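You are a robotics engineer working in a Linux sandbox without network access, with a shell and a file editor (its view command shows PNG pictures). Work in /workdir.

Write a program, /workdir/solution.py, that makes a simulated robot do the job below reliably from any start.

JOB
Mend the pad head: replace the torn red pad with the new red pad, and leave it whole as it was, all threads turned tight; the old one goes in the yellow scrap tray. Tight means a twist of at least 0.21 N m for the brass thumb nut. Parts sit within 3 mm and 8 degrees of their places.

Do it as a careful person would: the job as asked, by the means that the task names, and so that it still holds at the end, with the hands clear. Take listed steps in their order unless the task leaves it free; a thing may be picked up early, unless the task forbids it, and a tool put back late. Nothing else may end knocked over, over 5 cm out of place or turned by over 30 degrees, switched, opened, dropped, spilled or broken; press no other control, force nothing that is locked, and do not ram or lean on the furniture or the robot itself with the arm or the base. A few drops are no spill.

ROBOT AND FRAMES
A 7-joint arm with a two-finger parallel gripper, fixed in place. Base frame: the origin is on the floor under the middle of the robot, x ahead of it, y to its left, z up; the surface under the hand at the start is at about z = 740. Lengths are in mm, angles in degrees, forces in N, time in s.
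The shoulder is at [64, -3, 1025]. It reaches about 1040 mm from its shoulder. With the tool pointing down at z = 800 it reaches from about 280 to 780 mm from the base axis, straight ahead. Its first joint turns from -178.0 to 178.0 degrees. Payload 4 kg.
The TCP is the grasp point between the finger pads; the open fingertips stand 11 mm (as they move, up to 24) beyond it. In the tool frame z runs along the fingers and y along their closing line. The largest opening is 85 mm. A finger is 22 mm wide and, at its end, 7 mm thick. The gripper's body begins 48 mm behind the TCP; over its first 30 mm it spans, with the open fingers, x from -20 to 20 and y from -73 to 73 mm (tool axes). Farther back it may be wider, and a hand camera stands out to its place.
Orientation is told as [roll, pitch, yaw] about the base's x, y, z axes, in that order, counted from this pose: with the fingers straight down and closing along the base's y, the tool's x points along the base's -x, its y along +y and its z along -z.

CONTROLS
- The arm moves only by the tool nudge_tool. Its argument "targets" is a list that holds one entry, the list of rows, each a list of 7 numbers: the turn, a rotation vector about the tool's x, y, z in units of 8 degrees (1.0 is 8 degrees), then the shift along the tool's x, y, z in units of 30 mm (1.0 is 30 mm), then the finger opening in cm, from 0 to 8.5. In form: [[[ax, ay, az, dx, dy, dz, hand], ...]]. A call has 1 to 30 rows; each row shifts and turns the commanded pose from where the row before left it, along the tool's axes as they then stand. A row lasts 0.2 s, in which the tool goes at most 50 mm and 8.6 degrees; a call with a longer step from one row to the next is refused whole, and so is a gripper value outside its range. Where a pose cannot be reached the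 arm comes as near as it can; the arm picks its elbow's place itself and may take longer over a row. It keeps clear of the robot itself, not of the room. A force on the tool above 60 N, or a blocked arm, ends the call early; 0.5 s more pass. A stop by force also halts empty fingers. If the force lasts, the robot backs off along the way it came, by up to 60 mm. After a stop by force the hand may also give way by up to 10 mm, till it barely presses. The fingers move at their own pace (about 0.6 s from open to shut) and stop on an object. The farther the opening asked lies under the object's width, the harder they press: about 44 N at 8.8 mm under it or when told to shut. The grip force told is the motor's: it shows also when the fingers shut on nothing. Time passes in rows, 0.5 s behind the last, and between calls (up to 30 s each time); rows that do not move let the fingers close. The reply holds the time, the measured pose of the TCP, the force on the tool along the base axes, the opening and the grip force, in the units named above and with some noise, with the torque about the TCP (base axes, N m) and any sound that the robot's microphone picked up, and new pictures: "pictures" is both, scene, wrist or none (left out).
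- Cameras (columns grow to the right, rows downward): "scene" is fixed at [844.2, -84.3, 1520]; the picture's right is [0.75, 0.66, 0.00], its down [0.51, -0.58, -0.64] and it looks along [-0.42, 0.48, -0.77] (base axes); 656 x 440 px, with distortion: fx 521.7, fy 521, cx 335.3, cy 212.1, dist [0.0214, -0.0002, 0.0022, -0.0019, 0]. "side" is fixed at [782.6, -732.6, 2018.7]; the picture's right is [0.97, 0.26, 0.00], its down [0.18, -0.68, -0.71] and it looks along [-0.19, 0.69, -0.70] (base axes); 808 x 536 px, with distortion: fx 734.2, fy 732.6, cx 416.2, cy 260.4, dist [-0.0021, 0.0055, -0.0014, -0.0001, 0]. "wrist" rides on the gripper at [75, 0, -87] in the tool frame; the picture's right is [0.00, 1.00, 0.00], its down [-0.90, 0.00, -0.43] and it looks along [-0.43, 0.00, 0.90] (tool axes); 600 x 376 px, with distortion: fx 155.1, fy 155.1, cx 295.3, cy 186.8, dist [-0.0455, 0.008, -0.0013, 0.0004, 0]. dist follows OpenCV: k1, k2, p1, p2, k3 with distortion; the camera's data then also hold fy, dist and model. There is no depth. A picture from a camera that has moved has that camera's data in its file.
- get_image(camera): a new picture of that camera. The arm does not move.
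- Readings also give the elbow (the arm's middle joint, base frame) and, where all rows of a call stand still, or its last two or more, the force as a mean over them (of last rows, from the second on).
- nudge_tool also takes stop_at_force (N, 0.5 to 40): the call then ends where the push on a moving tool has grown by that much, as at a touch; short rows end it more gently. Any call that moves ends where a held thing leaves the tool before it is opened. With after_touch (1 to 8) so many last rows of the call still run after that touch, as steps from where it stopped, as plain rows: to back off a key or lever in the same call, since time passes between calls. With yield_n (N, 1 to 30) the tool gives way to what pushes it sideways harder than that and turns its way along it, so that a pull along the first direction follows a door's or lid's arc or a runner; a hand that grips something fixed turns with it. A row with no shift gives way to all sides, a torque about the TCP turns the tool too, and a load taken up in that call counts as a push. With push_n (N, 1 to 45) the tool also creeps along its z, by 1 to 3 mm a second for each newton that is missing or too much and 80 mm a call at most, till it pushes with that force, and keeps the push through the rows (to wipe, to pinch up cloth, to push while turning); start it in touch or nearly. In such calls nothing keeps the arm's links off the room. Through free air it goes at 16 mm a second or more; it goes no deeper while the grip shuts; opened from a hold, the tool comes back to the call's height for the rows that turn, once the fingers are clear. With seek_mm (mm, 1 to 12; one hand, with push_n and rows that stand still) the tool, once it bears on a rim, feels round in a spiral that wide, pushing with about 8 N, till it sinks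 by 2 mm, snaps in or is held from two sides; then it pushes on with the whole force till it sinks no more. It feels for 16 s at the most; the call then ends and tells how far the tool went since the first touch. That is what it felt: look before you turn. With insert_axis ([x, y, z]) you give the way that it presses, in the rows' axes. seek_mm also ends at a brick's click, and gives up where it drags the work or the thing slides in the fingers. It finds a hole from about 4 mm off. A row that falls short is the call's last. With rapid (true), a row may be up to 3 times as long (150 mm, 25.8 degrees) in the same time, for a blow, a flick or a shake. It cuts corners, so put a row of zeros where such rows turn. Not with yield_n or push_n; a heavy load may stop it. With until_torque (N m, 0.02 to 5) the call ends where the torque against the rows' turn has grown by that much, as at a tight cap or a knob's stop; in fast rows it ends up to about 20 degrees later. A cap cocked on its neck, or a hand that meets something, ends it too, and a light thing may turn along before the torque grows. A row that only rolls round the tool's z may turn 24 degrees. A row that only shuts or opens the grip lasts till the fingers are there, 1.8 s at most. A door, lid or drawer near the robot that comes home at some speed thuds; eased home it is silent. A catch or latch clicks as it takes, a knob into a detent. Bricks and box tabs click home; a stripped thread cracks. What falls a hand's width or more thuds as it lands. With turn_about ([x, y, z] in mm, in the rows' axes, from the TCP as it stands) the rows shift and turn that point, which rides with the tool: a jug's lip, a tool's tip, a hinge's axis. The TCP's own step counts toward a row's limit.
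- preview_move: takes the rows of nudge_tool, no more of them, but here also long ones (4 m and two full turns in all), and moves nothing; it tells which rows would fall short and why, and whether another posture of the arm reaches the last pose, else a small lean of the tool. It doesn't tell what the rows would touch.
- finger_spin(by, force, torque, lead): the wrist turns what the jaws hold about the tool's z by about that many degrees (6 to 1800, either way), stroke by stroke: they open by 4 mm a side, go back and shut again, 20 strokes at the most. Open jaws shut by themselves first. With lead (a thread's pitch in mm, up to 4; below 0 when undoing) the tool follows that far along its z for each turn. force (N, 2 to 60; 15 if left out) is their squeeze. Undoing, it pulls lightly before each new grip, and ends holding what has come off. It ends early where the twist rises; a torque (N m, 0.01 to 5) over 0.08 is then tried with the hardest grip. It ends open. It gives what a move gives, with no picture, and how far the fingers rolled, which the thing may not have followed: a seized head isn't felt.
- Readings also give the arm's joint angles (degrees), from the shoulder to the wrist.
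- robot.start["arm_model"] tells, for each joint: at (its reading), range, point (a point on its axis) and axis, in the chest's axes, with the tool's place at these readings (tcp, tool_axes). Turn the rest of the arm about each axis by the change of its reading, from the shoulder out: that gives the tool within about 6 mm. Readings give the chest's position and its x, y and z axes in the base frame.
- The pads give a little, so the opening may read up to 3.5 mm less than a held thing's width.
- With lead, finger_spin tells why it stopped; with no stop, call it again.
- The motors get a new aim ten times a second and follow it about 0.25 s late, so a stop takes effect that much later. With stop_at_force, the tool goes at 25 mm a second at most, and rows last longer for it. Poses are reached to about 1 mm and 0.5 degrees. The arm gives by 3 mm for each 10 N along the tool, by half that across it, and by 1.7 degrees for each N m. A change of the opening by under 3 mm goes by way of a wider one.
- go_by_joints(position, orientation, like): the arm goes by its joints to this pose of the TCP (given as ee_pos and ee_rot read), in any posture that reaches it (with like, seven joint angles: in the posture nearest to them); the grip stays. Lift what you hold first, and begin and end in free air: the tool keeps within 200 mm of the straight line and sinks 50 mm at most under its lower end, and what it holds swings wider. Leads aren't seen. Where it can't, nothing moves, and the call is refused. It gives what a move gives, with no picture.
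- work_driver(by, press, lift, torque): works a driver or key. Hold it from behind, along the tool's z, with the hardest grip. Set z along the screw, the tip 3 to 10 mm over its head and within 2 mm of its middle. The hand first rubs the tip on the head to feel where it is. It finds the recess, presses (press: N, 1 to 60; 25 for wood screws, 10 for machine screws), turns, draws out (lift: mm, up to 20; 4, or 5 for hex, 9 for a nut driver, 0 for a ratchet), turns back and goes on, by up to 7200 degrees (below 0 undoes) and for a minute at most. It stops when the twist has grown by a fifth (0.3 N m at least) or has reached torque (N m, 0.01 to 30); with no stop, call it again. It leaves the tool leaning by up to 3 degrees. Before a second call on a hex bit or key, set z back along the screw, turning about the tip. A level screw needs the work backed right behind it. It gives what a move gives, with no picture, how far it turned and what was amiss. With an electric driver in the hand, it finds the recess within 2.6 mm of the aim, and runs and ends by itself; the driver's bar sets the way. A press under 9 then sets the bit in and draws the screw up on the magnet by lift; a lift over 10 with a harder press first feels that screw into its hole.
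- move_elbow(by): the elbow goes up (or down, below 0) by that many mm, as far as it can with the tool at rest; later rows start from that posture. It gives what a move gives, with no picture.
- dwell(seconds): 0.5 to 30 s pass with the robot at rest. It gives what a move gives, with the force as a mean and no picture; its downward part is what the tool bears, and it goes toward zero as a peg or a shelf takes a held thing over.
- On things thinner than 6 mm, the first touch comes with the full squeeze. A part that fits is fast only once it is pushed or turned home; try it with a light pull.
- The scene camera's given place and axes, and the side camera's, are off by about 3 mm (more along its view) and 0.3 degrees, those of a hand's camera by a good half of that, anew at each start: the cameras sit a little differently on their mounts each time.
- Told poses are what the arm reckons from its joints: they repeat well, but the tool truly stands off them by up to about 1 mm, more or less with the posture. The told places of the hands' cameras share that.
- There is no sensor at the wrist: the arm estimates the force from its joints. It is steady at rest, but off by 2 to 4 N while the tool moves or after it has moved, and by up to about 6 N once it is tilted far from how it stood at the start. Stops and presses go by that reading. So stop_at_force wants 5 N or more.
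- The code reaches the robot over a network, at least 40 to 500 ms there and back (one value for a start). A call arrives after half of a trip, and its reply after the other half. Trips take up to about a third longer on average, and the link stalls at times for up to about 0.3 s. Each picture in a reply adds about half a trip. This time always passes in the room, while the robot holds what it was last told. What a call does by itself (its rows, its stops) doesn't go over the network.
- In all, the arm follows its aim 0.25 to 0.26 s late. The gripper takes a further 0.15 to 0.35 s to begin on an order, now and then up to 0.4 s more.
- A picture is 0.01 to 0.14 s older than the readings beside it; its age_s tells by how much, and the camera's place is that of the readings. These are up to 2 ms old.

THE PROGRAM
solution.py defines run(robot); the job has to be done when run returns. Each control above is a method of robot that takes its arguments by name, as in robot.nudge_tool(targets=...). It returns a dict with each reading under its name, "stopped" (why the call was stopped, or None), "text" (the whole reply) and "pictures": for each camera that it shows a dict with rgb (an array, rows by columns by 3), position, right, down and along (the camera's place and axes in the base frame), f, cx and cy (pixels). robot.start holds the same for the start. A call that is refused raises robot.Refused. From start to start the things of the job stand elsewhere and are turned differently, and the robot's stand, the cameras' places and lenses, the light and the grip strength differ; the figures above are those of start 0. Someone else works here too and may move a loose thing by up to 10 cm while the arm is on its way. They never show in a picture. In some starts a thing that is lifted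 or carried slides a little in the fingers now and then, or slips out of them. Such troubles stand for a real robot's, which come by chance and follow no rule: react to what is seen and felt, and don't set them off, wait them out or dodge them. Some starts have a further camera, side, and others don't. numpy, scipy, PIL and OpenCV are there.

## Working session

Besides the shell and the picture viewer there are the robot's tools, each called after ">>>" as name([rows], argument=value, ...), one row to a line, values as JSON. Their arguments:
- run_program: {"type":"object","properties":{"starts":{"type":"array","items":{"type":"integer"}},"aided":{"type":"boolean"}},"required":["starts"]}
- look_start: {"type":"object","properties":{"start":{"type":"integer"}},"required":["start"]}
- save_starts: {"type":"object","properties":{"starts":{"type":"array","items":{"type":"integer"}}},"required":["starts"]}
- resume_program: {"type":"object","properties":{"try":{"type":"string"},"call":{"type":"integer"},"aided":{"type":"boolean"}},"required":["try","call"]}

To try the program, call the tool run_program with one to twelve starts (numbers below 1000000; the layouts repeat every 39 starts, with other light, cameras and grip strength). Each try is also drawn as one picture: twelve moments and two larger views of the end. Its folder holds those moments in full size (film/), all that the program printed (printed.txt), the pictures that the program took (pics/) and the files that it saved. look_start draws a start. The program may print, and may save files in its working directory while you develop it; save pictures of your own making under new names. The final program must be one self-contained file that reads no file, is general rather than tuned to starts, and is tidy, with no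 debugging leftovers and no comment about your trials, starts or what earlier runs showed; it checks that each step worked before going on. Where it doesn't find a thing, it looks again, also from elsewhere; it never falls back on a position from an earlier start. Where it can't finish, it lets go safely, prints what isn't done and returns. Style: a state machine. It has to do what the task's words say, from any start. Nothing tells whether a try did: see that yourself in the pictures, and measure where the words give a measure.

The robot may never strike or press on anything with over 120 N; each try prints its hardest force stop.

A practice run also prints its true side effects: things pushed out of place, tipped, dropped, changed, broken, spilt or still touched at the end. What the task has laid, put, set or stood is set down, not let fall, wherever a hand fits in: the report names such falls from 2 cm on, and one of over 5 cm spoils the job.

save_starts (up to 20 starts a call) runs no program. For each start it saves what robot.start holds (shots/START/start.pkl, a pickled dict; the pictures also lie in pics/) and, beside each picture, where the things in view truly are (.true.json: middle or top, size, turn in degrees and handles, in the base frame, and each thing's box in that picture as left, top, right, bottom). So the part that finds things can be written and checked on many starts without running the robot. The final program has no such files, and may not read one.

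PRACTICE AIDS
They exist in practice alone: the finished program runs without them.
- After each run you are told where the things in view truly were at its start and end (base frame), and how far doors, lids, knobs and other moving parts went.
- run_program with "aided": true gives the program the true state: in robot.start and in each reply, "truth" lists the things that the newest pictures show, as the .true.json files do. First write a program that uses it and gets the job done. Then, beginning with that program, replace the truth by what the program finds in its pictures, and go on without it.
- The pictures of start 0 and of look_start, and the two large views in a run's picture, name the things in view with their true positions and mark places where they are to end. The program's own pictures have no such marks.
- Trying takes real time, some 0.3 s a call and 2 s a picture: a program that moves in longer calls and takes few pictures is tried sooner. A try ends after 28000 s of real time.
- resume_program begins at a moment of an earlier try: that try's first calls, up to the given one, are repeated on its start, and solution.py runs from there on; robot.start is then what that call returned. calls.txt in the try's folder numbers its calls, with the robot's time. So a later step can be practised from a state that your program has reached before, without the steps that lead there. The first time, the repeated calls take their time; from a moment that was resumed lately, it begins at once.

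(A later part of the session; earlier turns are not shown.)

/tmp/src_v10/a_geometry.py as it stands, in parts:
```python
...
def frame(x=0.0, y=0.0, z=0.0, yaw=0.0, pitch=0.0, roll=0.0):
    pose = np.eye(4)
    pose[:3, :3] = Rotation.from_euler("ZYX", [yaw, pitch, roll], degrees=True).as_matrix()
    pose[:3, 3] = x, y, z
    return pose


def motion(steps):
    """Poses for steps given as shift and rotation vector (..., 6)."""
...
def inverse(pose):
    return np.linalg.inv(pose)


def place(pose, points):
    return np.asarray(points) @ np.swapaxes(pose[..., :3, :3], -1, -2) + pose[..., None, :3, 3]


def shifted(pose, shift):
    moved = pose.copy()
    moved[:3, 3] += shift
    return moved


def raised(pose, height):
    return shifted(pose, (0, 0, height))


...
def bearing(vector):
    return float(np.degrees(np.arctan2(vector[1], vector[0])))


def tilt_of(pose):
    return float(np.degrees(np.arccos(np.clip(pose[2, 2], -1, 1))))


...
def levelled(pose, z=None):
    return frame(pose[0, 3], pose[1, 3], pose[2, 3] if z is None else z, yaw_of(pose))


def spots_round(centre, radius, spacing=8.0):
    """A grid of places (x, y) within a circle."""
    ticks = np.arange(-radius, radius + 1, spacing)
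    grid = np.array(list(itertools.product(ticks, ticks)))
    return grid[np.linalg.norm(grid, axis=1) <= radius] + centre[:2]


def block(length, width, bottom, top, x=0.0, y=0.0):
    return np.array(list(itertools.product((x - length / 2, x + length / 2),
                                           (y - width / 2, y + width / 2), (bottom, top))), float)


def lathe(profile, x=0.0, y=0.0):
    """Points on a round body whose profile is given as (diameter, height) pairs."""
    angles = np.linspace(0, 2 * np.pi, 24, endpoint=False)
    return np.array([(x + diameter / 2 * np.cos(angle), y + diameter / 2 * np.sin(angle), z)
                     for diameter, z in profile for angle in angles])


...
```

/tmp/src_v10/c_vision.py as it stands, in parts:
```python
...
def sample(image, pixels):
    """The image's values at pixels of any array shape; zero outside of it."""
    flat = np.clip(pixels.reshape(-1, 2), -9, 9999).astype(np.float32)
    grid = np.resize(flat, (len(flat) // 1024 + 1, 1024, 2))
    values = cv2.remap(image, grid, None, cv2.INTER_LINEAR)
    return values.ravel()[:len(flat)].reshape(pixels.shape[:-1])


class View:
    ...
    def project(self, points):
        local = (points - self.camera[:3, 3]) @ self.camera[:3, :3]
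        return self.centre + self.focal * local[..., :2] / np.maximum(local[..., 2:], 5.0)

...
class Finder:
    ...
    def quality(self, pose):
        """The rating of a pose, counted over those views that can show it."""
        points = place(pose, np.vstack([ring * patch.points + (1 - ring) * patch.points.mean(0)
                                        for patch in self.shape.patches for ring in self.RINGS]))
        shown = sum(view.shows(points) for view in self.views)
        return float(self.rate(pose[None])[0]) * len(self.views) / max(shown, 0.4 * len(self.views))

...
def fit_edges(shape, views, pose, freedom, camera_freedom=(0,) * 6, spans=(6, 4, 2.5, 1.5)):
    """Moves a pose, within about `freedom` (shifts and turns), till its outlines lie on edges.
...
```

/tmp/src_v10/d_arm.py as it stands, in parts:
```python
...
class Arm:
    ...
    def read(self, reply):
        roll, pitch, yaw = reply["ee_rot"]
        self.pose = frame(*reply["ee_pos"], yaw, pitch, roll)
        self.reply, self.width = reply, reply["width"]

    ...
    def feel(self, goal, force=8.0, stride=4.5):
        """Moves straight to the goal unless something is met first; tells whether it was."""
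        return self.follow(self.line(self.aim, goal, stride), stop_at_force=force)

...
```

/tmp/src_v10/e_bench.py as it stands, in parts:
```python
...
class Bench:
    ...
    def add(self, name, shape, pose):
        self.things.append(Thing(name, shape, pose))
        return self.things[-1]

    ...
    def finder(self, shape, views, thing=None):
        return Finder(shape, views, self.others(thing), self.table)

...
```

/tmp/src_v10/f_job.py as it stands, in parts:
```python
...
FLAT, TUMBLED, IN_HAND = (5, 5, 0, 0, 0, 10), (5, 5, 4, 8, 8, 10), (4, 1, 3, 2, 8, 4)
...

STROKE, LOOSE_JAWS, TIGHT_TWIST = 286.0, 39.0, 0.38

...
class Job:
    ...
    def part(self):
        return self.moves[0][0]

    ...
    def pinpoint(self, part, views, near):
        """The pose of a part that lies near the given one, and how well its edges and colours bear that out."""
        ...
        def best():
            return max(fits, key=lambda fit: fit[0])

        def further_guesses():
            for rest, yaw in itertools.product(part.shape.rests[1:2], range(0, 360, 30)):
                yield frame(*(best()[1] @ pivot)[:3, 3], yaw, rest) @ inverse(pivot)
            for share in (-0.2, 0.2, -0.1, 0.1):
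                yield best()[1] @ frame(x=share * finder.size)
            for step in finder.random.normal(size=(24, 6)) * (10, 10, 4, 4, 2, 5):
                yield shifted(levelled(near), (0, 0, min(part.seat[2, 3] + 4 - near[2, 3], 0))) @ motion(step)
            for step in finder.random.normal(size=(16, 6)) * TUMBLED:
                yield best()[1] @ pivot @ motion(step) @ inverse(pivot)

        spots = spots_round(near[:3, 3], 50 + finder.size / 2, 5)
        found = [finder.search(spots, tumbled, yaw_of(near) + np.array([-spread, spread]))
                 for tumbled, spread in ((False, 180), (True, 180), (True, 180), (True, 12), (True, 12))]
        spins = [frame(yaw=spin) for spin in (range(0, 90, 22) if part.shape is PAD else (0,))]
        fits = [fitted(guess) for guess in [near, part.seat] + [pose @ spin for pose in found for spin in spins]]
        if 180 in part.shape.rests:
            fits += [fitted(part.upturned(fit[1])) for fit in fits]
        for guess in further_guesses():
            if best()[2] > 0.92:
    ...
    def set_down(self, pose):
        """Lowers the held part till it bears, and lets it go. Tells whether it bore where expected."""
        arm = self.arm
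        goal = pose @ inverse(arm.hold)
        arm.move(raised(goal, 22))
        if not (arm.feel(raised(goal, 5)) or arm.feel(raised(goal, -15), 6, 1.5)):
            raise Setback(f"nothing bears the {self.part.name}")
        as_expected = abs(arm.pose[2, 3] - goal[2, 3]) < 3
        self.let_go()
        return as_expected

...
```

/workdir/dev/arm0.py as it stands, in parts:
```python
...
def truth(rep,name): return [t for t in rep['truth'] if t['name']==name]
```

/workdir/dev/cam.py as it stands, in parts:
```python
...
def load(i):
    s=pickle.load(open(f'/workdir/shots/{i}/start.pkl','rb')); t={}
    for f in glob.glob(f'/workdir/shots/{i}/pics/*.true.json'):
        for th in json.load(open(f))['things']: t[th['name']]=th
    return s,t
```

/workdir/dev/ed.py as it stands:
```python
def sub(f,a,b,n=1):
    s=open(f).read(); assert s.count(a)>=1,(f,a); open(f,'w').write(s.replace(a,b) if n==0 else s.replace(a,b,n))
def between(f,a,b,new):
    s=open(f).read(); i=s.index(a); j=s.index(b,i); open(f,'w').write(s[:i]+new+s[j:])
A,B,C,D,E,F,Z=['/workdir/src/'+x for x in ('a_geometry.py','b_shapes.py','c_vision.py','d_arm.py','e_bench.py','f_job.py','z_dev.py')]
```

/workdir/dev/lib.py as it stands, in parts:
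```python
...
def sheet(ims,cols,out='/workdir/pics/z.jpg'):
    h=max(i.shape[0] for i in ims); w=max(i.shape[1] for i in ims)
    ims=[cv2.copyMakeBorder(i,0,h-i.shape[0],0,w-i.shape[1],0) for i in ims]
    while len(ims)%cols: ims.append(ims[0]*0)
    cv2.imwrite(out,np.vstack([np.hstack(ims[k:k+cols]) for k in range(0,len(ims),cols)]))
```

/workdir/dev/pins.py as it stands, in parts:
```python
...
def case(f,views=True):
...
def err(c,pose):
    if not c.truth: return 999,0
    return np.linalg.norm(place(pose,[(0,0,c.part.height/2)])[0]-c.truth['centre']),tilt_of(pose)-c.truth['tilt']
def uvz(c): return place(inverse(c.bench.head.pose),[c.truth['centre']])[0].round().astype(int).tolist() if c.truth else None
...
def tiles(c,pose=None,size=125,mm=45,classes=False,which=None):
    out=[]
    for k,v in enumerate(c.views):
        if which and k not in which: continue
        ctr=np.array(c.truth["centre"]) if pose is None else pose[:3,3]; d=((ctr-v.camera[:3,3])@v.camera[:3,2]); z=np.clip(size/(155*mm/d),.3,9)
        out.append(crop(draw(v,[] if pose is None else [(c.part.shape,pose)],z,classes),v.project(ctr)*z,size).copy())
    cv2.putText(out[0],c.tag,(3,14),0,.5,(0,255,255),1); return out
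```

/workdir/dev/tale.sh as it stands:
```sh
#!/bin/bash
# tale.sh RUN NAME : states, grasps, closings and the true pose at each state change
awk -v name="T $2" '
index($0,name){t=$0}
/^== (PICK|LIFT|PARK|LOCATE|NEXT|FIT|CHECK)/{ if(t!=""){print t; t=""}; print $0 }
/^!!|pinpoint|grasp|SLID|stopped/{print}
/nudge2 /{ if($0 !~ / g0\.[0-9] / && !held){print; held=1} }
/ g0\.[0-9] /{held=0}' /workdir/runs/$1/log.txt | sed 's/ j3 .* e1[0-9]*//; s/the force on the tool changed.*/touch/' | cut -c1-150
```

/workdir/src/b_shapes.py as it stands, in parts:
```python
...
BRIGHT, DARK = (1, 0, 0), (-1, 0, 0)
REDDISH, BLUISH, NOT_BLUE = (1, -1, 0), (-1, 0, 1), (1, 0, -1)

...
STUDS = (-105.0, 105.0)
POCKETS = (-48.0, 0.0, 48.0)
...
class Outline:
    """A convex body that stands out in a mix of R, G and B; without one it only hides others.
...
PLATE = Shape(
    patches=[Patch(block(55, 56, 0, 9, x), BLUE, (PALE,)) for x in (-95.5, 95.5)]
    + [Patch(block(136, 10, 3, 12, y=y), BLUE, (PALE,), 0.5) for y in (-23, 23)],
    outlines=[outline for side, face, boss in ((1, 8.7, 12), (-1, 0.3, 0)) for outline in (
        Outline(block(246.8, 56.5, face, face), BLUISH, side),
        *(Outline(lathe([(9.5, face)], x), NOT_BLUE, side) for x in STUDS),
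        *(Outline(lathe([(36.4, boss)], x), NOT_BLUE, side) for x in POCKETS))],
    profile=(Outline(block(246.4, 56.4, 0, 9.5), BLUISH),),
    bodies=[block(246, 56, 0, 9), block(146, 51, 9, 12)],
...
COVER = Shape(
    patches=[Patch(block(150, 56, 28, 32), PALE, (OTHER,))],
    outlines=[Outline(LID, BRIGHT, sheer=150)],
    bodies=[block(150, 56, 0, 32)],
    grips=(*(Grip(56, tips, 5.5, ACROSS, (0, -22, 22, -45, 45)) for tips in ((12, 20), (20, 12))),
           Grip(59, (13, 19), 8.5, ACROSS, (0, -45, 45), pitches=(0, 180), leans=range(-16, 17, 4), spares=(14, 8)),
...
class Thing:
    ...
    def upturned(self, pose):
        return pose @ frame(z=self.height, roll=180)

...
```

```bash
cd /workdir && export OMP_NUM_THREADS=1 && cat > /tmp/t7.py <<'EOF'
exec(open('/workdir/dev/pins.py').read())
rows=pickle.load(open('/tmp/plates.pkl','rb')); seen=set(); out=[]
for r in rows:
    k=(r[1].split('#')[0],tuple(r[3]))
    if k in seen or r[4]<0.6: continue
    c=case(r[0]); p=c.pose if tilt_of(c.pose)<90 else c.part.upturned(c.pose)
    if err(c,p)[0]>8: continue
    seen.add(k); prof=[]
    for v in c.views:
        for sg in (-1,1):
            x,y=np.meshgrid(sg*np.arange(64,96.1,0.5),np.arange(-22,22.1,1)); P=place(p,np.stack([x,y,np.full_like(x,10.5)],-1))
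            px=v.project(P); prof.append((sample(v.rgb[...,2],px),sample(v.rgb.sum(-1),px),sample(np.float32(v.hidden==0),px)))
    out.append((r,np.array(prof)))
pickle.dump(out,open('/tmp/prof.pkl','wb'))
EOF
timeout 570 python3 /tmp/t7.py; cat > /tmp/t8.py <<'EOF'
import pickle,numpy as np
out=pickle.load(open('/tmp/prof.pkl','rb')); X=np.arange(64,96.1,.5)
for ch,d,lo,hi in ((0,4,70.5,76),(1,4,70.5,76),(0,3,70,76),(0,5,71,76)):
  res=[]
  for r,P in out:
    s=[]
    for p in P:
        if p[2][:,:36].min()<.99: continue
        L=np.log(np.maximum(p[ch],1)+10); c=np.abs(np.median(L[:,:-2*d]+L[:,2*d:]-2*L[:,d:-d],0)); x=X[d:-d]; s.append(c[(x>=lo)&(x<=hi)].max())
    s=np.array(s+[0]); res.append((r[2],r[1],np.median(s[:-1]) if len(s)>1 else 0,s.max()))
  for k in (2,3):
    U=sorted((round(x[k],3),x[0],x[1]) for x in res if x[0]<90); D=sorted((round(x[k],3),x[0],x[1]) for x in res if x[0]>90)
    print(ch,d,'med' if k==2 else 'max','up',[(float(u[0]),u[1]) for u in U[:6]],'dn',[(float(u[0]),u[1]) for u in D[-4:]])
EOF
python3 /tmp/t8.py
```

```text
0 4 med up [(0.009, 0), (0.014, 0), (0.015, 0), (0.016, 0), (0.018, 0), (0.018, 0)] dn [(0.008, 180), (0.008, 180), (0.008, 180), (0.013, 145)]
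0 4 max up [(0.046, 0), (0.061, 27), (0.063, 61), (0.064, 17), (0.069, 19), (0.073, 31)] dn [(0.013, 180), (0.017, 145), (0.026, 180), (0.048, 180)]
1 4 med up [(0.013, 0), (0.015, 0), (0.022, 27), (0.03, 0), (0.031, 0), (0.034, 0)] dn [(0.01, 180), (0.011, 180), (0.011, 180), (0.019, 145)]
1 4 max up [(0.077, 27), (0.086, 31), (0.09, 51), (0.094, 61), (0.096, 17), (0.099, 20)] dn [(0.016, 163), (0.029, 145), (0.036, 180), (0.069, 180)]
0 3 med up [(0.008, 0), (0.011, 0), (0.011, 0), (0.011, 0), (0.011, 0), (0.012, 0)] dn [(0.006, 180), (0.006, 180), (0.006, 180), (0.009, 145)]
0 3 max up [(0.038, 0), (0.043, 61), (0.047, 27), (0.049, 19), (0.053, 51), (0.054, 17)] dn [(0.012, 180), (0.014, 180), (0.015, 145), (0.025, 180)]
0 5 med up [(0.007, 0), (0.016, 0), (0.018, 0), (0.019, 0), (0.022, 0), (0.022, 0)] dn [(0.008, 180), (0.009, 180), (0.009, 180), (0.015, 145)]
0 5 max up [(0.048, 0), (0.069, 17), (0.076, 27), (0.077, 19), (0.087, 31), (0.089, 0)] dn [(0.016, 180), (0.02, 145), (0.034, 180), (0.062, 180)]
```

```bash
cd /workdir && cat > /tmp/t8.py <<'EOF'
import pickle,numpy as np
out=pickle.load(open('/tmp/prof.pkl','rb')); X=np.arange(64,96.1,.5)
print(len(out))
for ch,d,lo,hi in ((1,4,70.5,76),(1,3,70.5,76),(1,2,70.5,76)):
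  res=[]
  for r,P in out:
    s=[]
    for p in P:
        if p[2][:,:36].min()<.99: continue
        L=np.log(np.maximum(p[ch],1)+10); c=np.abs(np.median(L[:,:-2*d]+L[:,2*d:]-2*L[:,d:-d],0)); x=X[d:-d]; s.append(c[(x>=lo)&(x<=hi)].max())
    res.append((r[2],r[1],np.mean(s),np.percentile(s,85),len(s)))
  for k in (2,3):
    U=sorted((round(x[k],3),x[0],x[1]) for x in res if x[0]<90); D=sorted((round(x[k],3),x[0],x[1]) for x in res if x[0]>90)
    print(ch,d,'mean' if k==2 else 'p85','up',[(float(u[0]),u[1]) for u in U[:6]],'dn',[(float(u[0]),u[1]) for u in D[-4:]],min(x[4] for x in res))
EOF
python3 /tmp/t8.py
```

```text
118
1 4 mean up [(0.039000000804662704, 27), (0.04500000178813934, 17), (0.04500000178813934, 27), (0.04699999839067459, 31), (0.04899999871850014, 51), (0.05000000074505806, 0)] dn [(0.008999999612569809, 180), (0.014000000432133675, 180), (0.01899999938905239, 180), (0.019999999552965164, 145)] 5
1 4 p85 up [(0.05700000002980232, 27), (0.06599999964237213, 63), (0.07000000029802322, 27), (0.07100000232458115, 31), (0.07400000095367432, 0), (0.07400000095367432, 0)] dn [(0.013000000268220901, 180), (0.01899999938905239, 180), (0.02500000037252903, 145), (0.028999999165534973, 180)] 5
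1 3 mean up [(0.026000000536441803, 27), (0.03099999949336052, 27), (0.03200000151991844, 17), (0.032999999821186066, 31), (0.03500000014901161, 27), (0.03500000014901161, 51)] dn [(0.00800000037997961, 180), (0.008999999612569809, 180), (0.008999999612569809, 180), (0.014000000432133675, 145)] 5
1 3 p85 up [(0.04100000113248825, 27), (0.04800000041723251, 27), (0.05000000074505806, 51), (0.050999999046325684, 28), (0.050999999046325684, 31), (0.050999999046325684, 63)] dn [(0.009999999776482582, 163), (0.010999999940395355, 180), (0.014999999664723873, 180), (0.01600000075995922, 145)] 5
1 2 mean up [(0.013000000268220901, 27), (0.017000000923871994, 17), (0.017000000923871994, 27), (0.017999999225139618, 27), (0.017999999225139618, 31), (0.019999999552965164, 0)] dn [(0.004000000189989805, 180), (0.004999999888241291, 180), (0.004999999888241291, 180), (0.00800000037997961, 145)] 5
1 2 p85 up [(0.02199999988079071, 27), (0.026000000536441803, 27), (0.027000000700354576, 31), (0.027000000700354576, 61), (0.028999999165534973, 51), (0.029999999329447746, 17)] dn [(0.004999999888241291, 163), (0.006000000052154064, 180), (0.007000000216066837, 180), (0.009999999776482582, 145)] 5
```

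```bash
cd /workdir && dev/tale.sh 035_start22 "dust cover" | awk '/FIT dust cover/{p=1} p' | uniq | cut -c1-150 | head -34; echo; dev/tale.sh 035_start10 "torn red pad" | awk '/PICK torn/{p=1} p' | uniq | cut -c1-130 | head -28; grep -E "  #25[1-4] " runs/035_start10/log.txt | cut -c1-110
```

```text
== FIT dust cover call 595 t 1501.1 cpu 130
!! FIT: the dust cover was DROPPED
      T dust cover [453.0, 304.0, 756.0] yaw -46.0 tilt 180 z [740.0, 772.0]
== LOCATE dust cover call 599 t 1510.7 cpu 130
    pinpoint dust cover sup 1.46 [453.49 304.08 772.5  134.24   0.   180.  ] tilt 180 cpu 3.8
    pinpoint dust cover sup 1.50 [453.42 304.21 772.5  134.14   0.   180.  ] tilt 180 cpu 4.0
== PICK dust cover call 615 t 1551.6 cpu 139
    grasp w56 (12, 20) tilt 130 [-10.57   0.    -1.15  -0.    50.   180.  ] open 74
  #622 nudge2  t1573.2 p[461.2, 296.9, 774.4] r[-0.1, -50.0, 134.5] F[0.01, 2.22, 2.79] Tz0.14 w55.9 g19.6 
== LIFT dust cover call 622 t 1573.2 cpu 139
      T dust cover [453.0, 304.0, 773.0] yaw -46.0 tilt 180 z [756.0, 789.0]
== PARK dust cover call 623 t 1575.2 cpu 139
  #630 nudge14 {'stop_at_force': 6} t1587.1 p[579.5, 158.5, 831.4] r[0.1, 39.7, 134.9] F[0.8, -2.6, -0.8] Tz0.04 w55.9 g18.9 stopped in row 4: touch
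!! PARK: the dust cover didn't come to rest as expected
      T dust cover [590.0, 148.0, 815.0] yaw -45.0 tilt 90 z [740.0, 890.0]
== LOCATE dust cover call 634 t 1593.8 cpu 140
    pinpoint dust cover sup 0.74 [ 623.    115.36  820.16  126.8   -87.94 -172.67] tilt 92 cpu 7.1
    pinpoint dust cover sup 0.76 [ 622.98  115.07  814.03  120.15  -88.93 -165.87] tilt 91 cpu 7.6
    pinpoint dust cover sup 0.79 [ 573.3   167.46  820.98  137.41   82.06 -177.  ] tilt 98 cpu 6.5
    pinpoint dust cover sup 0.73 [550.45 397.64 828.63  93.02  -3.38 174.19] tilt 173 cpu 5.8
    pinpoint dust cover sup 0.36 [406.87 534.87 769.25 -18.97 -23.88  -0.93] tilt 24 cpu 6.1
    pinpoint dust cover sup 0.31 [ 336.95  564.13  819.31 -168.37   47.47  171.82] tilt 132 cpu 6.3
    pinpoint dust cover sup 0.65 [  92.88  201.61  785.95  178.81   -4.18 -160.75] tilt 160 cpu 6.2
    pinpoint dust cover sup 0.58 [ 86.96 184.2  760.55  -1.44   4.95 -32.45] tilt 33 cpu 6.4
== PICK dust cover call 712 t 1821.5 cpu 200
    grasp w56 (12, 20) tilt 60 [-11.95   0.    31.43 180.    60.     0.  ] open 74
  #718 nudge2  t1844.9 p[596.9, 143.9, 828.7] r[0.9, -37.8, 133.7] F[0.9, 0.36, 1.71] Tz-0.05 w55.9 g19.0 
== LIFT dust cover call 718 t 1844.9 cpu 200
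      T dust cover [590.0, 150.0, 832.0] yaw 88.0 tilt 89 z [756.0, 908.0]
== PARK dust cover call 719 t 1846.9 cpu 200
!! PARK: nothing bears the dust cover
      T dust cover [584.0, 152.0, 787.0] yaw 135.0 tilt 1 z [769.0, 805.0]
== PARK dust cover call 727 t 1862.8 cpu 200
!! PARK: nothing bears the dust cover

== PICK torn pad call 199 t 500.1 cpu 34
    grasp w33.5 (12.5,) tilt 0 [ 0.    0.   35.58  0.    0.    0.  ] open 51.5
  #205 nudge2  t513.5 p[572.9, 360.4, 798.0] r[-0.1, 0.3, -45.0] F[-0.31, 0.52, 0.61] Tz0.02 w34.0 g22.8 
      T torn red pad [572.0, 361.0, 784.0] yaw -45.0 tilt 0 z [762.0, 805.0]
== LIFT torn pad call 205 t 513.5 cpu 35
    SLID torn pad [-0.51 -0.44  0.05  1.05 -1.58  0.86]
!! SCRAP: the torn pad was DROPPED
      T torn red pad [602.0, 235.0, 761.0] yaw -60.0 tilt 90 z [740.0, 782.0]
== LOCATE torn pad call 214 t 524.2 cpu 35
    pinpoint torn pad sup 1.02 [621.16 245.35 762.24 -60.07  -1.06  91.36] tilt 91 cpu 16.7
== PICK torn pad call 222 t 540.5 cpu 52
    grasp w42 (3.7, 12) tilt 70 [  0.    15.32  21.66 -90.   -70.     0.  ] open 60
  #228 nudge2  t569.4 p[601.7, 234.8, 777.1] r[1.1, 21.3, -149.6] F[-0.36, 1.17, 0.09] Tz-0.09 w42.0 g37.0 
== LIFT torn pad call 228 t 569.4 cpu 53
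      T torn red pad [602.0, 235.0, 778.0] yaw -60.0 tilt 90 z [757.0, 799.0]
== PARK torn pad call 229 t 571.2 cpu 53
  #237 nudge14 {'stop_at_force': 6} t585.5 p[214.9, 520.7, 773.2] r[0.0, -49.9, -45.1] F[0.7, -0.8, -0.7] Tz0.04 w42.0 g36.5 stopp
      T torn red pad [219.0, 516.0, 761.0] yaw 44.0 tilt 0 z [740.0, 783.0]
== PICK torn pad call 239 t 588.5 cpu 54
    grasp w42 (3.7, 12) tilt 0 [ 0.  0. 26.  0.  0.  0.] open 60
  #246 nudge2  t600.3 p[218.8, 516.7, 766.9] r[0.1, 0.0, -45.9] F[-0.54, 3.19, 0.13] Tz0.02 w42.0 g36.9 
      T torn red pad [219.0, 516.0, 762.0] yaw 44.0 tilt 0 z [740.0, 783.0]
== LIFT torn pad call 247 t 601.1 cpu 54
  #253 nudge30  t608.1 p[281.5, 462.4, 818.8] r[0.0, 0.2, -49.8] F[-1.2, 0.0, 0.6] Tz0.07 w35.6 g0.2 heard: thud | stopped in row 
!! SCRAP: the torn pad slipped out of the fingers
      T torn red pad [-656.0, 170.0, 17.0] yaw -145.0 tilt 105 z [-9.0, 43.0]
== LOCATE torn pad call 255 t 611.8 cpu 55
    pinpoint torn pad sup 0.46 [409.17 555.3  769.07 -33.   -11.68 -52.92] tilt 54 cpu 22.6
  #251 get_image {'camera': 'scene'}
  #252 get_image {'camera': 'side'}
  #253 nudge30  t608.1 p[281.5, 462.4, 818.8] r[0.0, 0.2, -49.8] F[-1.2, 0.0, 0.6] Tz0.07 w35.6 g0.2 j3 -43.0 
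  #254 nudge2  t609.6 p[278.3, 463.4, 818.9] r[-0.1, 0.4, -49.5] F[-0.54, 0.59, 0.21] Tz0.03 w55.6 g0.0 j3 -43
```

```bash
cd /workdir && export OMP_NUM_THREADS=1 && cat > /tmp/t9.py <<'EOF'
exec(open('/workdir/dev/pins.py').read())
import dataclasses
rows=pickle.load(open('/tmp/plates.pkl','rb')); seen={}
holes=tuple(Outline(lathe([(36.4, 12)], x), NOT_BLUE) for x in POCKETS)+tuple(Outline(lathe([(9.5, 8.7)], x), NOT_BLUE) for x in STUDS)
S={'prof':PLATE,'face':dataclasses.replace(PLATE,profile=()),'dark':dataclasses.replace(PLATE,profile=(Outline(PLATE.profile[0].points,(-1,-1,1.4)),))}
ims=[]
for r in rows:
    k=(r[1].split('#')[0],tuple(np.round(np.array(r[3])/4)))
    if not 28<r[2]<95 or seen.get(k,0)>=(3 if r[1].startswith('035/1#') else 1): continue
    seen[k]=seen.get(k,0)+1; c=case(r[0]); t=c.truth; f=c.bench.finder(PLATE,c.views,c.part); line=f"{r[1]} t{r[2]} uvz{uvz(c)} was {r[4]}"
    for n,sh in S.items():
        fits=[fit_edges(sh,c.views,frame(*t['centre'],t['yaw'],0,sg*t['tilt'])@frame(z=-6),TUMBLED) for sg in (1,-1)]
        p,s,_=max(fits,key=lambda x:x[1]); line+=f" | {n} {s:.2f} q{f.quality(p):.2f} e{err(c,p)[0]:.0f}"
        if r[1].startswith('035/1#') and seen[k]==1 and n!='dark': c.part.shape=sh; ims+=tiles(c,p,165,135); c.part.shape=PLATE
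    print(line)
sheet(ims,4)
EOF
timeout 570 python3 /tmp/t9.py
```

```text
010/33#0464 t29 uvz[-6, -51, 19] was 0.86 | prof 0.82 q0.59 e1 | face 0.82 q0.59 e1 | dark 0.82 q0.59 e1
012/20#0167 t43 uvz[-1, -40, 23] was 1.03 | prof 0.90 q0.48 e2 | face 0.77 q0.48 e1 | dark 0.88 q0.48 e2
012/31#0287 t54 uvz[0, -12, 52] was 0.18 | prof 0.80 q0.14 e1 | face 0.34 q0.15 e1 | dark 0.74 q0.14 e1
012/33#0343 t35 uvz[-7, -45, 21] was 0.93 | prof 0.69 q0.49 e0 | face 0.69 q0.49 e0 | dark 0.69 q0.49 e0
012/8#0294 t61 uvz[21, -28, 41] was 0.19 | prof 0.74 q0.41 e2 | face 0.18 q0.31 e5 | dark 0.79 q0.39 e2
014/10#0184 t51 uvz[0, -11, 52] was 0.65 | prof 0.58 q0.19 e2 | face 0.31 q0.20 e1 | dark 0.87 q0.19 e2
019/14#0364 t29 uvz[-1, -4, 55] was 0.85 | prof 0.71 q0.28 e1 | face 0.71 q0.28 e1 | dark 0.71 q0.28 e1
019/3#0147 t58 uvz[1, -17, 51] was 0.48 | prof 0.76 q0.24 e1 | face 0.48 q0.25 e2 | dark 0.75 q0.26 e0
019/5#0312 t57 uvz[4, -30, 40] was 0.97 | prof 0.63 q0.43 e2 | face 0.15 q0.32 e4 | dark 0.81 q0.40 e2
019/5#0329 t62 uvz[6, -27, 41] was 0.84 | prof 0.66 q0.36 e1 | face 0.30 q0.36 e0 | dark 0.69 q0.37 e1
019/5#0516 t62 uvz[8, -26, 41] was 0.57 | prof 0.40 q0.33 e1 | face 0.17 q0.27 e6 | dark 0.72 q0.31 e1
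019/5#0547 t63 uvz[7, -25, 41] was 0.72 | prof 0.38 q0.35 e2 | face 0.16 q0.25 e5 | dark 0.67 q0.32 e2
028/1#0193 t50 uvz[-1, -10, 52] was 0.45 | prof 0.83 q0.22 e1 | face 0.57 q0.22 e0 | dark 0.90 q0.22 e1
028/1#0432 t36 uvz[0, -44, 20] was 0.9 | prof 0.64 q0.46 e0 | face 0.64 q0.46 e0 | dark 0.64 q0.46 e0
028/12#0278 t52 uvz[-2, -12, 52] was 0.25 | prof 0.85 q0.20 e2 | face 0.52 q0.20 e3 | dark 0.80 q0.20 e2
028/14#0439 t31 uvz[-1, -48, 19] was 1.08 | prof 0.81 q0.53 e1 | face 0.81 q0.53 e1 | dark 0.81 q0.53 e1
028/4#0507 t51 uvz[1, -11, 52] was 0.91 | prof 0.81 q0.20 e1 | face 0.45 q0.20 e1 | dark 0.81 q0.20 e1
028/6#0335 t35 uvz[0, 45, 21] was 1.04 | prof 0.79 q0.50 e1 | face 0.79 q0.50 e1 | dark 0.79 q0.50 e1
028/7#0316 t35 uvz[-2, -45, 20] was 0.98 | prof 0.71 q0.47 e0 | face 0.71 q0.47 e0 | dark 0.71 q0.47 e0
030/20#0168 t58 uvz[-4, -29, 41] was 0.85 | prof 0.67 q0.37 e1 | face 0.27 q0.28 e2 | dark 0.83 q0.37 e1
030/22#0437 t52 uvz[0, 11, 52] was 0.97 | prof 0.87 q0.20 e1 | face 0.48 q0.20 e0 | dark 0.95 q0.20 e2
030/67#0601 t31 uvz[-6, -49, 20] was 1.02 | prof 0.75 q0.51 e2 | face 0.75 q0.51 e2 | dark 0.75 q0.51 e2
030/68#0409 t31 uvz[2, -49, 17] was 1.05 | prof 0.77 q0.56 e3 | face 0.77 q0.56 e3 | dark 0.77 q0.56 e3
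035/1#0231 t51 uvz[-1, -11, 53] was 0.2 | prof 0.82 q0.23 e1 | face 0.55 q0.22 e1 | dark 0.90 q0.23 e2
035/1#0245 t51 uvz[-1, -11, 53] was 0.34 | prof 0.48 q0.20 e1 | face 0.34 q0.21 e1 | dark 0.59 q0.20 e1
035/1#0267 t51 uvz[-1, -11, 53] was 0.47 | prof 0.44 q0.16 e1 | face 0.38 q0.19 e1 | dark 0.70 q0.17 e1
035/16#0307 t61 uvz[-3, -28, 40] was 0.76 | prof 0.59 q0.37 e1 | face 0.36 q0.37 e2 | dark 0.81 q0.38 e1
035/16#0634 t37 uvz[-48, -43, 21] was 0.89 | prof 0.63 q0.46 e2 | face 0.63 q0.46 e2 | dark 0.63 q0.46 e2
035/33#0562 t47 uvz[-4, -41, 25] was 0.94 | prof 0.71 q0.41 e1 | face 0.31 q0.33 e2 | dark 0.75 q0.40 e1
035/36#0208 t56 uvz[1, -13, 53] was 0.28 | prof 0.88 q0.24 e0 | face 0.49 q0.24 e1 | dark 0.80 q0.24 e1
```

View /workdir/pics/z.jpg

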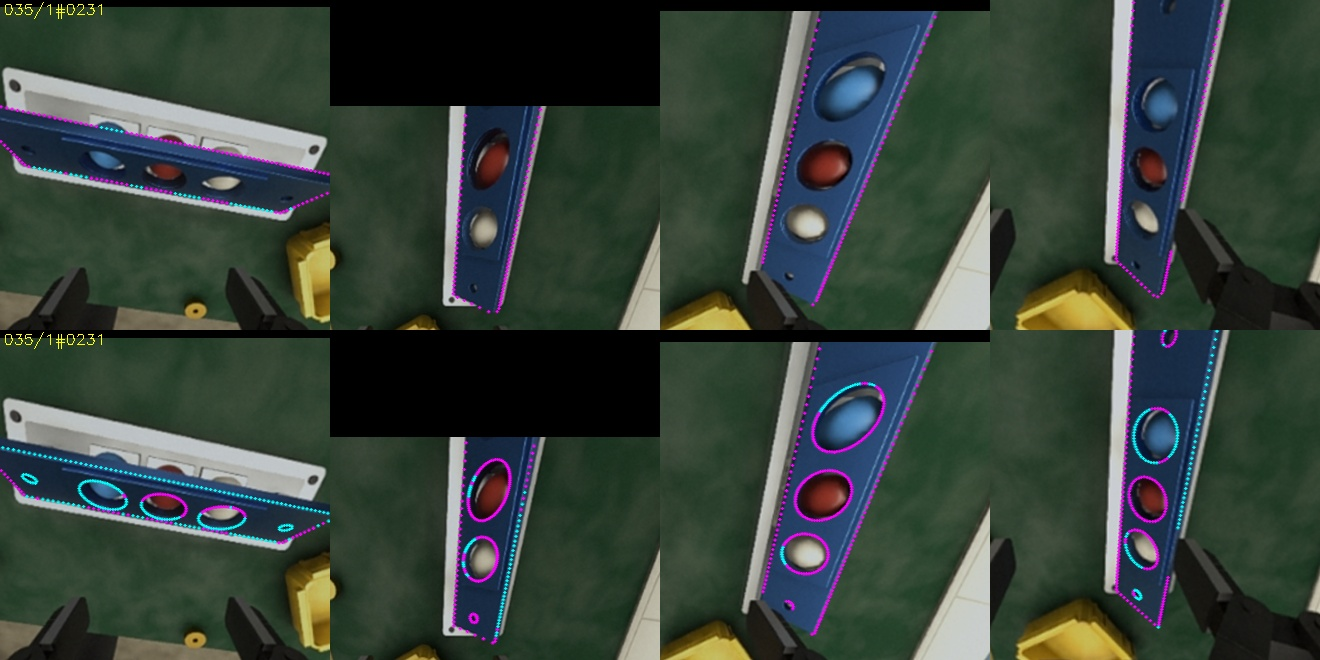

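```bash
cd /workdir && export OMP_NUM_THREADS=1 && python3 - <<'EOF'
exec(open('/workdir/dev/ed.py').read())
sub(B,"profile=(Outline(block(246.4, 56.4, 0, 9.5), BLUISH),)","profile=(Outline(block(246.4, 56.4, 0, 9.5), DARK_BLUE),)")
sub(B,"REDDISH, BLUISH, NOT_BLUE = (1, -1, 0), (-1, 0, 1), (1, 0, -1)","REDDISH, BLUISH, DARK_BLUE, NOT_BLUE = (1, -1, 0), (-1, 0, 1), (-1, -1, 1.4), (1, 0, -1)")
sub(F,'''            for share in (-0.2, 0.2, -0.1, 0.1):
''','''            for side, (aside, rise, roll) in itertools.product((-1, 1), ((10, 15, 53), (28, 5, 60), (45, -15, 35))):
                yield part.seat @ pivot @ frame(0, side * aside, rise, roll=-side * roll) @ inverse(pivot)
            for share in (-0.2, 0.2, -0.1, 0.1):
''')
sub(F,"arm.feel(raised(goal, -15), 6, 1.5)","arm.feel(raised(goal, -39), 6, 1.5)")
EOF
cat > /tmp/t10.py <<'EOF'
exec(open('/workdir/dev/pins.py').read())
rows=[]; seen=set()
for f in sorted(glob.glob('/workdir/runs/0*/pin*.pkl')):
    try: c=case(f,False)
    except Exception as e: continue
    if c.part.name=='dust cover' and c.truth and np.linalg.norm(c.near[:2,3]-c.truth['centre'][:2])<70:
        k=(c.tag.split('#')[0],tuple(np.round(np.array(c.truth['centre'])/4)))
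        if k in seen: continue
        seen.add(k); rows.append((f,c.tag,c.truth['tilt'],uvz(c),round(c.support,2),[round(x) for x in err(c,c.pose)]))
pickle.dump(rows,open('/tmp/covers.pkl','wb')); print(len(rows))
for r in rows:
    if 38<r[2]<142 or r[5][0]>5 or abs(r[5][1])>8: print(*r[1:])
EOF
timeout 570 python3 /tmp/t10.py
```

```text
112
010/10#0052 180 [-2, -120, 15] 0.99 [1, -180]
010/9#0050 180 [-28, -148, 15] 0.99 [1, -180]
012/10#0112 90 [-212, -130, 74] 0.68 [3, 0]
012/20#0502 4 [-4, -7, 59] 0.53 [12, 4]
012/36#0050 0 [77, 72, 16] 1.09 [28, 170]
027/2#0057 90 [292, -138, 27] 0.66 [22, 40]
028/0#0050 4 [0, -8, 57] 0.83 [28, 85]
028/0#0064 4 [1, -6, 57] 0.76 [21, 77]
028/12#0050 120 [51, 61, 34] 0.71 [7, -31]
028/8#0050 4 [-8, -9, 59] 0.84 [21, 92]
030/31#0050 25 [7, -21, 61] 0.62 [19, 68]
030/33#0050 20 [60, 13, 54] 0.84 [8, 65]
030/33#0068 34 [60, 20, 57] 0.64 [30, 50]
030/60#0050 14 [-9, -15, 61] 0.7 [16, 35]
030/67#0050 19 [-8, -18, 62] 0.63 [15, 37]
035/12#0050 20 [56, 11, 53] 0.59 [23, 68]
035/16#0050 19 [6, -18, 61] 0.5 [20, 69]
035/22#0087 90 [216, -120, 74] 0.84 [2, 0]
035/22#0642 90 [213, -139, 74] 0.74 [31, 2]
035/33#0050 23 [62, 11, 56] 0.73 [25, 65]
035/33#0127 22 [60, 10, 55] 0.87 [33, 71]
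035/33#0143 20 [60, 13, 54] 0.54 [14, 58]
```

```bash
cd /workdir && export OMP_NUM_THREADS=1 && cat > /tmp/t11.py <<'EOF'
exec(open('/workdir/dev/pins.py').read())
import dataclasses
rows=pickle.load(open('/tmp/covers.pkl','rb'))
P=dataclasses.replace(COVER,profile=(Outline(block(149.4,55.4,0,31.8),BRIGHT,sheer=150),))
ims=[]
for r in rows:
    if not(38<r[2]<142 or r[5][0]>5 or abs(r[5][1])>8) or r[2]==180: continue
    c=case(r[0]); t=c.truth; f=c.bench.finder(COVER,c.views,c.part); line=f"{r[1]} t{r[2]}"
    G=[frame(*t['centre'],t['yaw']+yy,*a)@frame(z=-16) for sg in (1,-1) for yy,a in ([(0,(0,sg*t['tilt'])),(0,(4,sg*t['tilt']))] if t['centre'][2]<810 else [(y,(sg*90,0)) for y in (0,45,90,135)])]
    for n,sh in (('lid',COVER),('prof',P)):
        p,s,_=max((fit_edges(sh,c.views,g,TUMBLED) for g in G),key=lambda x:x[1]); w,sw,_=fit_edges(sh,c.views,c.pose,TUMBLED)
        line+=f" | {n} true {s:.2f} q{f.quality(p):.2f} e{err(c,p)[0]:.0f} wrong {sw:.2f} q{f.quality(w):.2f} e{err(c,w)[0]:.0f}"
        if n=='lid' and r[1] in('035/33#0127','028/0#0050','035/22#0642'): ims+=tiles(c,p,150,95)
    print(line)
sheet(ims,4)
EOF
timeout 570 python3 /tmp/t11.py
```

```text
012/10#0112 t90 | lid true 0.47 q0.67 e2 wrong 0.42 q0.65 e1 | prof true 0.82 q0.67 e1 wrong 0.44 q0.68 e3
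012/20#0502 t4 | lid true 0.87 q0.64 e1 wrong 0.38 q0.36 e12 | prof true 0.87 q0.64 e1 wrong 0.38 q0.36 e12
012/36#0050 t0 | lid true 0.68 q0.89 e1 wrong 0.70 q0.88 e28 | prof true 0.68 q0.89 e1 wrong 0.70 q0.88 e28
027/2#0057 t90 | lid true 0.37 q0.83 e1 wrong 0.25 q0.85 e22 | prof true 0.55 q0.67 e2 wrong 0.19 q0.77 e24
028/0#0050 t4 | lid true 0.68 q0.70 e2 wrong 0.15 q0.29 e24 | prof true 0.68 q0.70 e2 wrong 0.22 q0.26 e28
028/0#0064 t4 | lid true 0.67 q0.74 e2 wrong 0.44 q0.57 e21 | prof true 0.67 q0.74 e2 wrong 0.31 q0.55 e18
028/12#0050 t120 | lid true 0.57 q0.39 e3 wrong 0.41 q0.52 e8 | prof true 0.56 q0.42 e4 wrong 0.19 q0.49 e8
028/8#0050 t4 | lid true 0.66 q0.69 e0 wrong 0.15 q0.36 e29 | prof true 0.66 q0.69 e0 wrong 0.34 q0.41 e19
030/31#0050 t25 | lid true 0.80 q0.69 e1 wrong 0.24 q0.48 e19 | prof true 0.80 q0.69 e1 wrong 0.28 q0.54 e19
030/33#0050 t20 | lid true 0.83 q0.53 e1 wrong 0.36 q0.43 e14 | prof true 0.83 q0.53 e1 wrong 0.42 q0.69 e9
030/33#0068 t34 | lid true 0.75 q0.61 e1 wrong 0.21 q0.50 e30 | prof true 0.75 q0.61 e1 wrong 0.50 q0.49 e29
030/60#0050 t14 | lid true 0.71 q0.64 e1 wrong 0.32 q0.68 e15 | prof true 0.71 q0.64 e1 wrong 0.32 q0.64 e14
030/67#0050 t19 | lid true 0.79 q0.67 e2 wrong 0.41 q0.60 e15 | prof true 0.79 q0.67 e2 wrong 0.31 q0.49 e16
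035/12#0050 t20 | lid true 0.80 q0.60 e2 wrong 0.30 q0.45 e31 | prof true 0.80 q0.60 e2 wrong 0.21 q0.52 e21
035/16#0050 t19 | lid true 0.82 q0.66 e1 wrong 0.23 q0.56 e21 | prof true 0.82 q0.66 e1 wrong 0.27 q0.51 e16
035/22#0087 t90 | lid true 0.49 q0.66 e1 wrong 0.49 q0.78 e2 | prof true 0.80 q0.78 e1 wrong 0.80 q0.78 e1
035/22#0642 t90 | lid true 0.52 q0.79 e1 wrong 0.44 q0.64 e31 | prof true 0.74 q0.78 e1 wrong 0.08 q0.60 e31
035/33#0050 t23 | lid true 0.81 q0.51 e1 wrong 0.53 q0.41 e25 | prof true 0.81 q0.51 e1 wrong 0.34 q0.60 e23
035/33#0127 t22 | lid true 0.82 q0.58 e1 wrong 0.22 q0.27 e31 | prof true 0.82 q0.58 e1 wrong 0.31 q0.19 e32
035/33#0143 t20 | lid true 0.90 q0.64 e1 wrong 0.34 q0.56 e14 | prof true 0.90 q0.64 e1 wrong 0.31 q0.59 e14
```

View /workdir/pics/z.jpg

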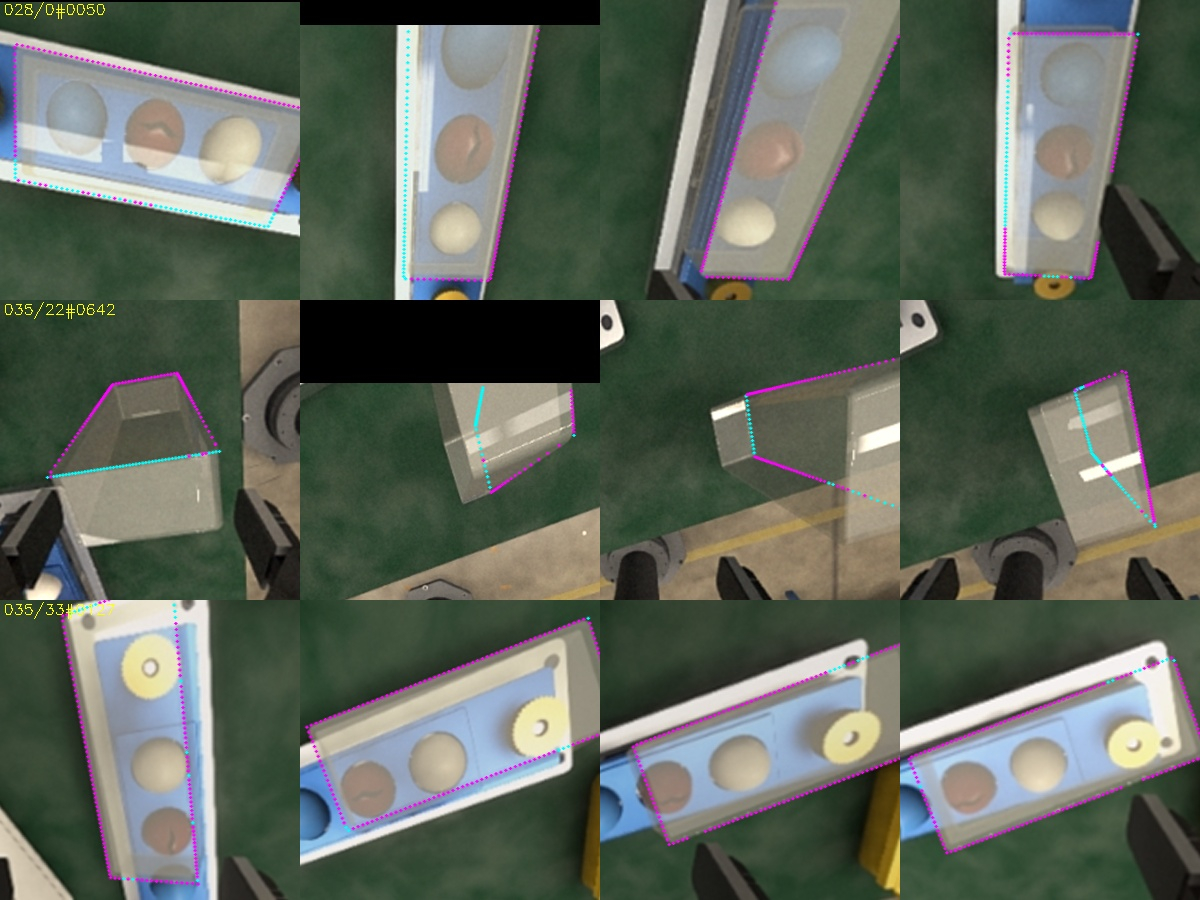

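```bash
cd /workdir && export OMP_NUM_THREADS=1 && python3 - <<'EOF'
exec(open('/workdir/dev/ed.py').read())
sub(B,'''    bodies=[block(150, 56, 0, 32)],''','''    profile=(Outline(block(149.4, 55.4, 0, 31.8), BRIGHT, sheer=150),),
    bodies=[block(150, 56, 0, 32)],''')
between(F,'''        def further_guesses():''','''        spots = spots_round(near''','''        def further_guesses():
            for side, (aside, rise, roll) in itertools.product((-1, 1), TIPPED_OFF):
                yield part.seat @ pivot @ frame(0, side * aside, rise, roll=-side * roll) @ inverse(pivot)
            for pose, roll in itertools.product([best()[1]] + found[1:], (-22, 22)):
                middle = np.r_[(pose @ pivot)[:2, 3], (part.seat @ pivot)[2, 3]]
                yield frame(*middle, bearing(pose[:, 0]), roll=roll) @ inverse(pivot)
            for rest, yaw in itertools.product(part.shape.rests[1:2], range(0, 360, 30)):
                yield frame(*(best()[1] @ pivot)[:3, 3], yaw, rest) @ inverse(pivot)
            for share in (-0.2, 0.2, -0.1, 0.1):
                yield best()[1] @ frame(x=share * finder.size)
            for step in finder.random.normal(size=(24, 6)) * (10, 10, 4, 4, 2, 5):
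                yield shifted(levelled(near), (0, 0, min(part.seat[2, 3] + 4 - near[2, 3], 0))) @ motion(step)
            for step in finder.random.normal(size=(16, 6)) * TUMBLED:
                yield best()[1] @ pivot @ motion(step) @ inverse(pivot)

''')
sub(F,'''STROKE, LOOSE_JAWS''','''# How a part lies that has tipped off its seat, ever farther: aside, higher and rolled.
TIPPED_OFF = ((8, 1, 4), (18, 5, 20), (10, 15, 53), (28, 5, 60), (45, -15, 35))

STROKE, LOOSE_JAWS''')
EOF
cat > /tmp/t12.py <<'EOF'
exec(open('/workdir/dev/pins.py').read())
rows=pickle.load(open('/tmp/covers.pkl','rb'))
for r in rows:
    if not(38<r[2]<142 or r[5][0]>5 or abs(r[5][1])>8): continue
    c=case(r[0]); t=time.time(); p,s=c.job.pinpoint(c.part,c.views,c.near); print(r[1],r[2],f'{s:.2f}',[round(x) for x in err(c,p)],f'{time.time()-t:.0f}s',end='; ',flush=True)
EOF
timeout 570 python3 /tmp/t12.py
```

```text
010/10#0052 180 1.49 [1, 0] 4s; 010/9#0050 180 1.47 [1, 0] 4s; 012/10#0112 90 1.09 [1, 0] 8s; 012/20#0502 4 1.19 [1, -1] 9s; 012/36#0050 0 1.16 [1, 0] 9s; 027/2#0057 90 1.11 [1, 1] 8s; 028/0#0050 4 1.05 [3, -1] 9s; 028/0#0064 4 1.06 [2, 0] 8s; 028/12#0050 120 0.74 [4, -13] 8s; 028/8#0050 4 1.04 [3, -1] 8s; 030/31#0050 25 1.14 [1, -1] 8s; 030/33#0050 20 1.09 [1, -1] 8s; 030/33#0068 34 0.57 [29, 67] 8s; 030/60#0050 14 1.04 [1, 1] 8s; 030/67#0050 19 1.13 [2, 1] 8s; 035/12#0050 20 1.10 [2, -1] 8s; 035/16#0050 19 1.15 [1, 0] 8s; 035/22#0087 90 1.16 [1, 0] 8s; 035/22#0642 90 1.18 [1, 0] 8s; 035/33#0050 23 1.08 [1, -1] 8s; 035/33#0127 22 1.10 [1, 0] 8s; 035/33#0143 20 1.22 [1, 0] 8s; 
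```

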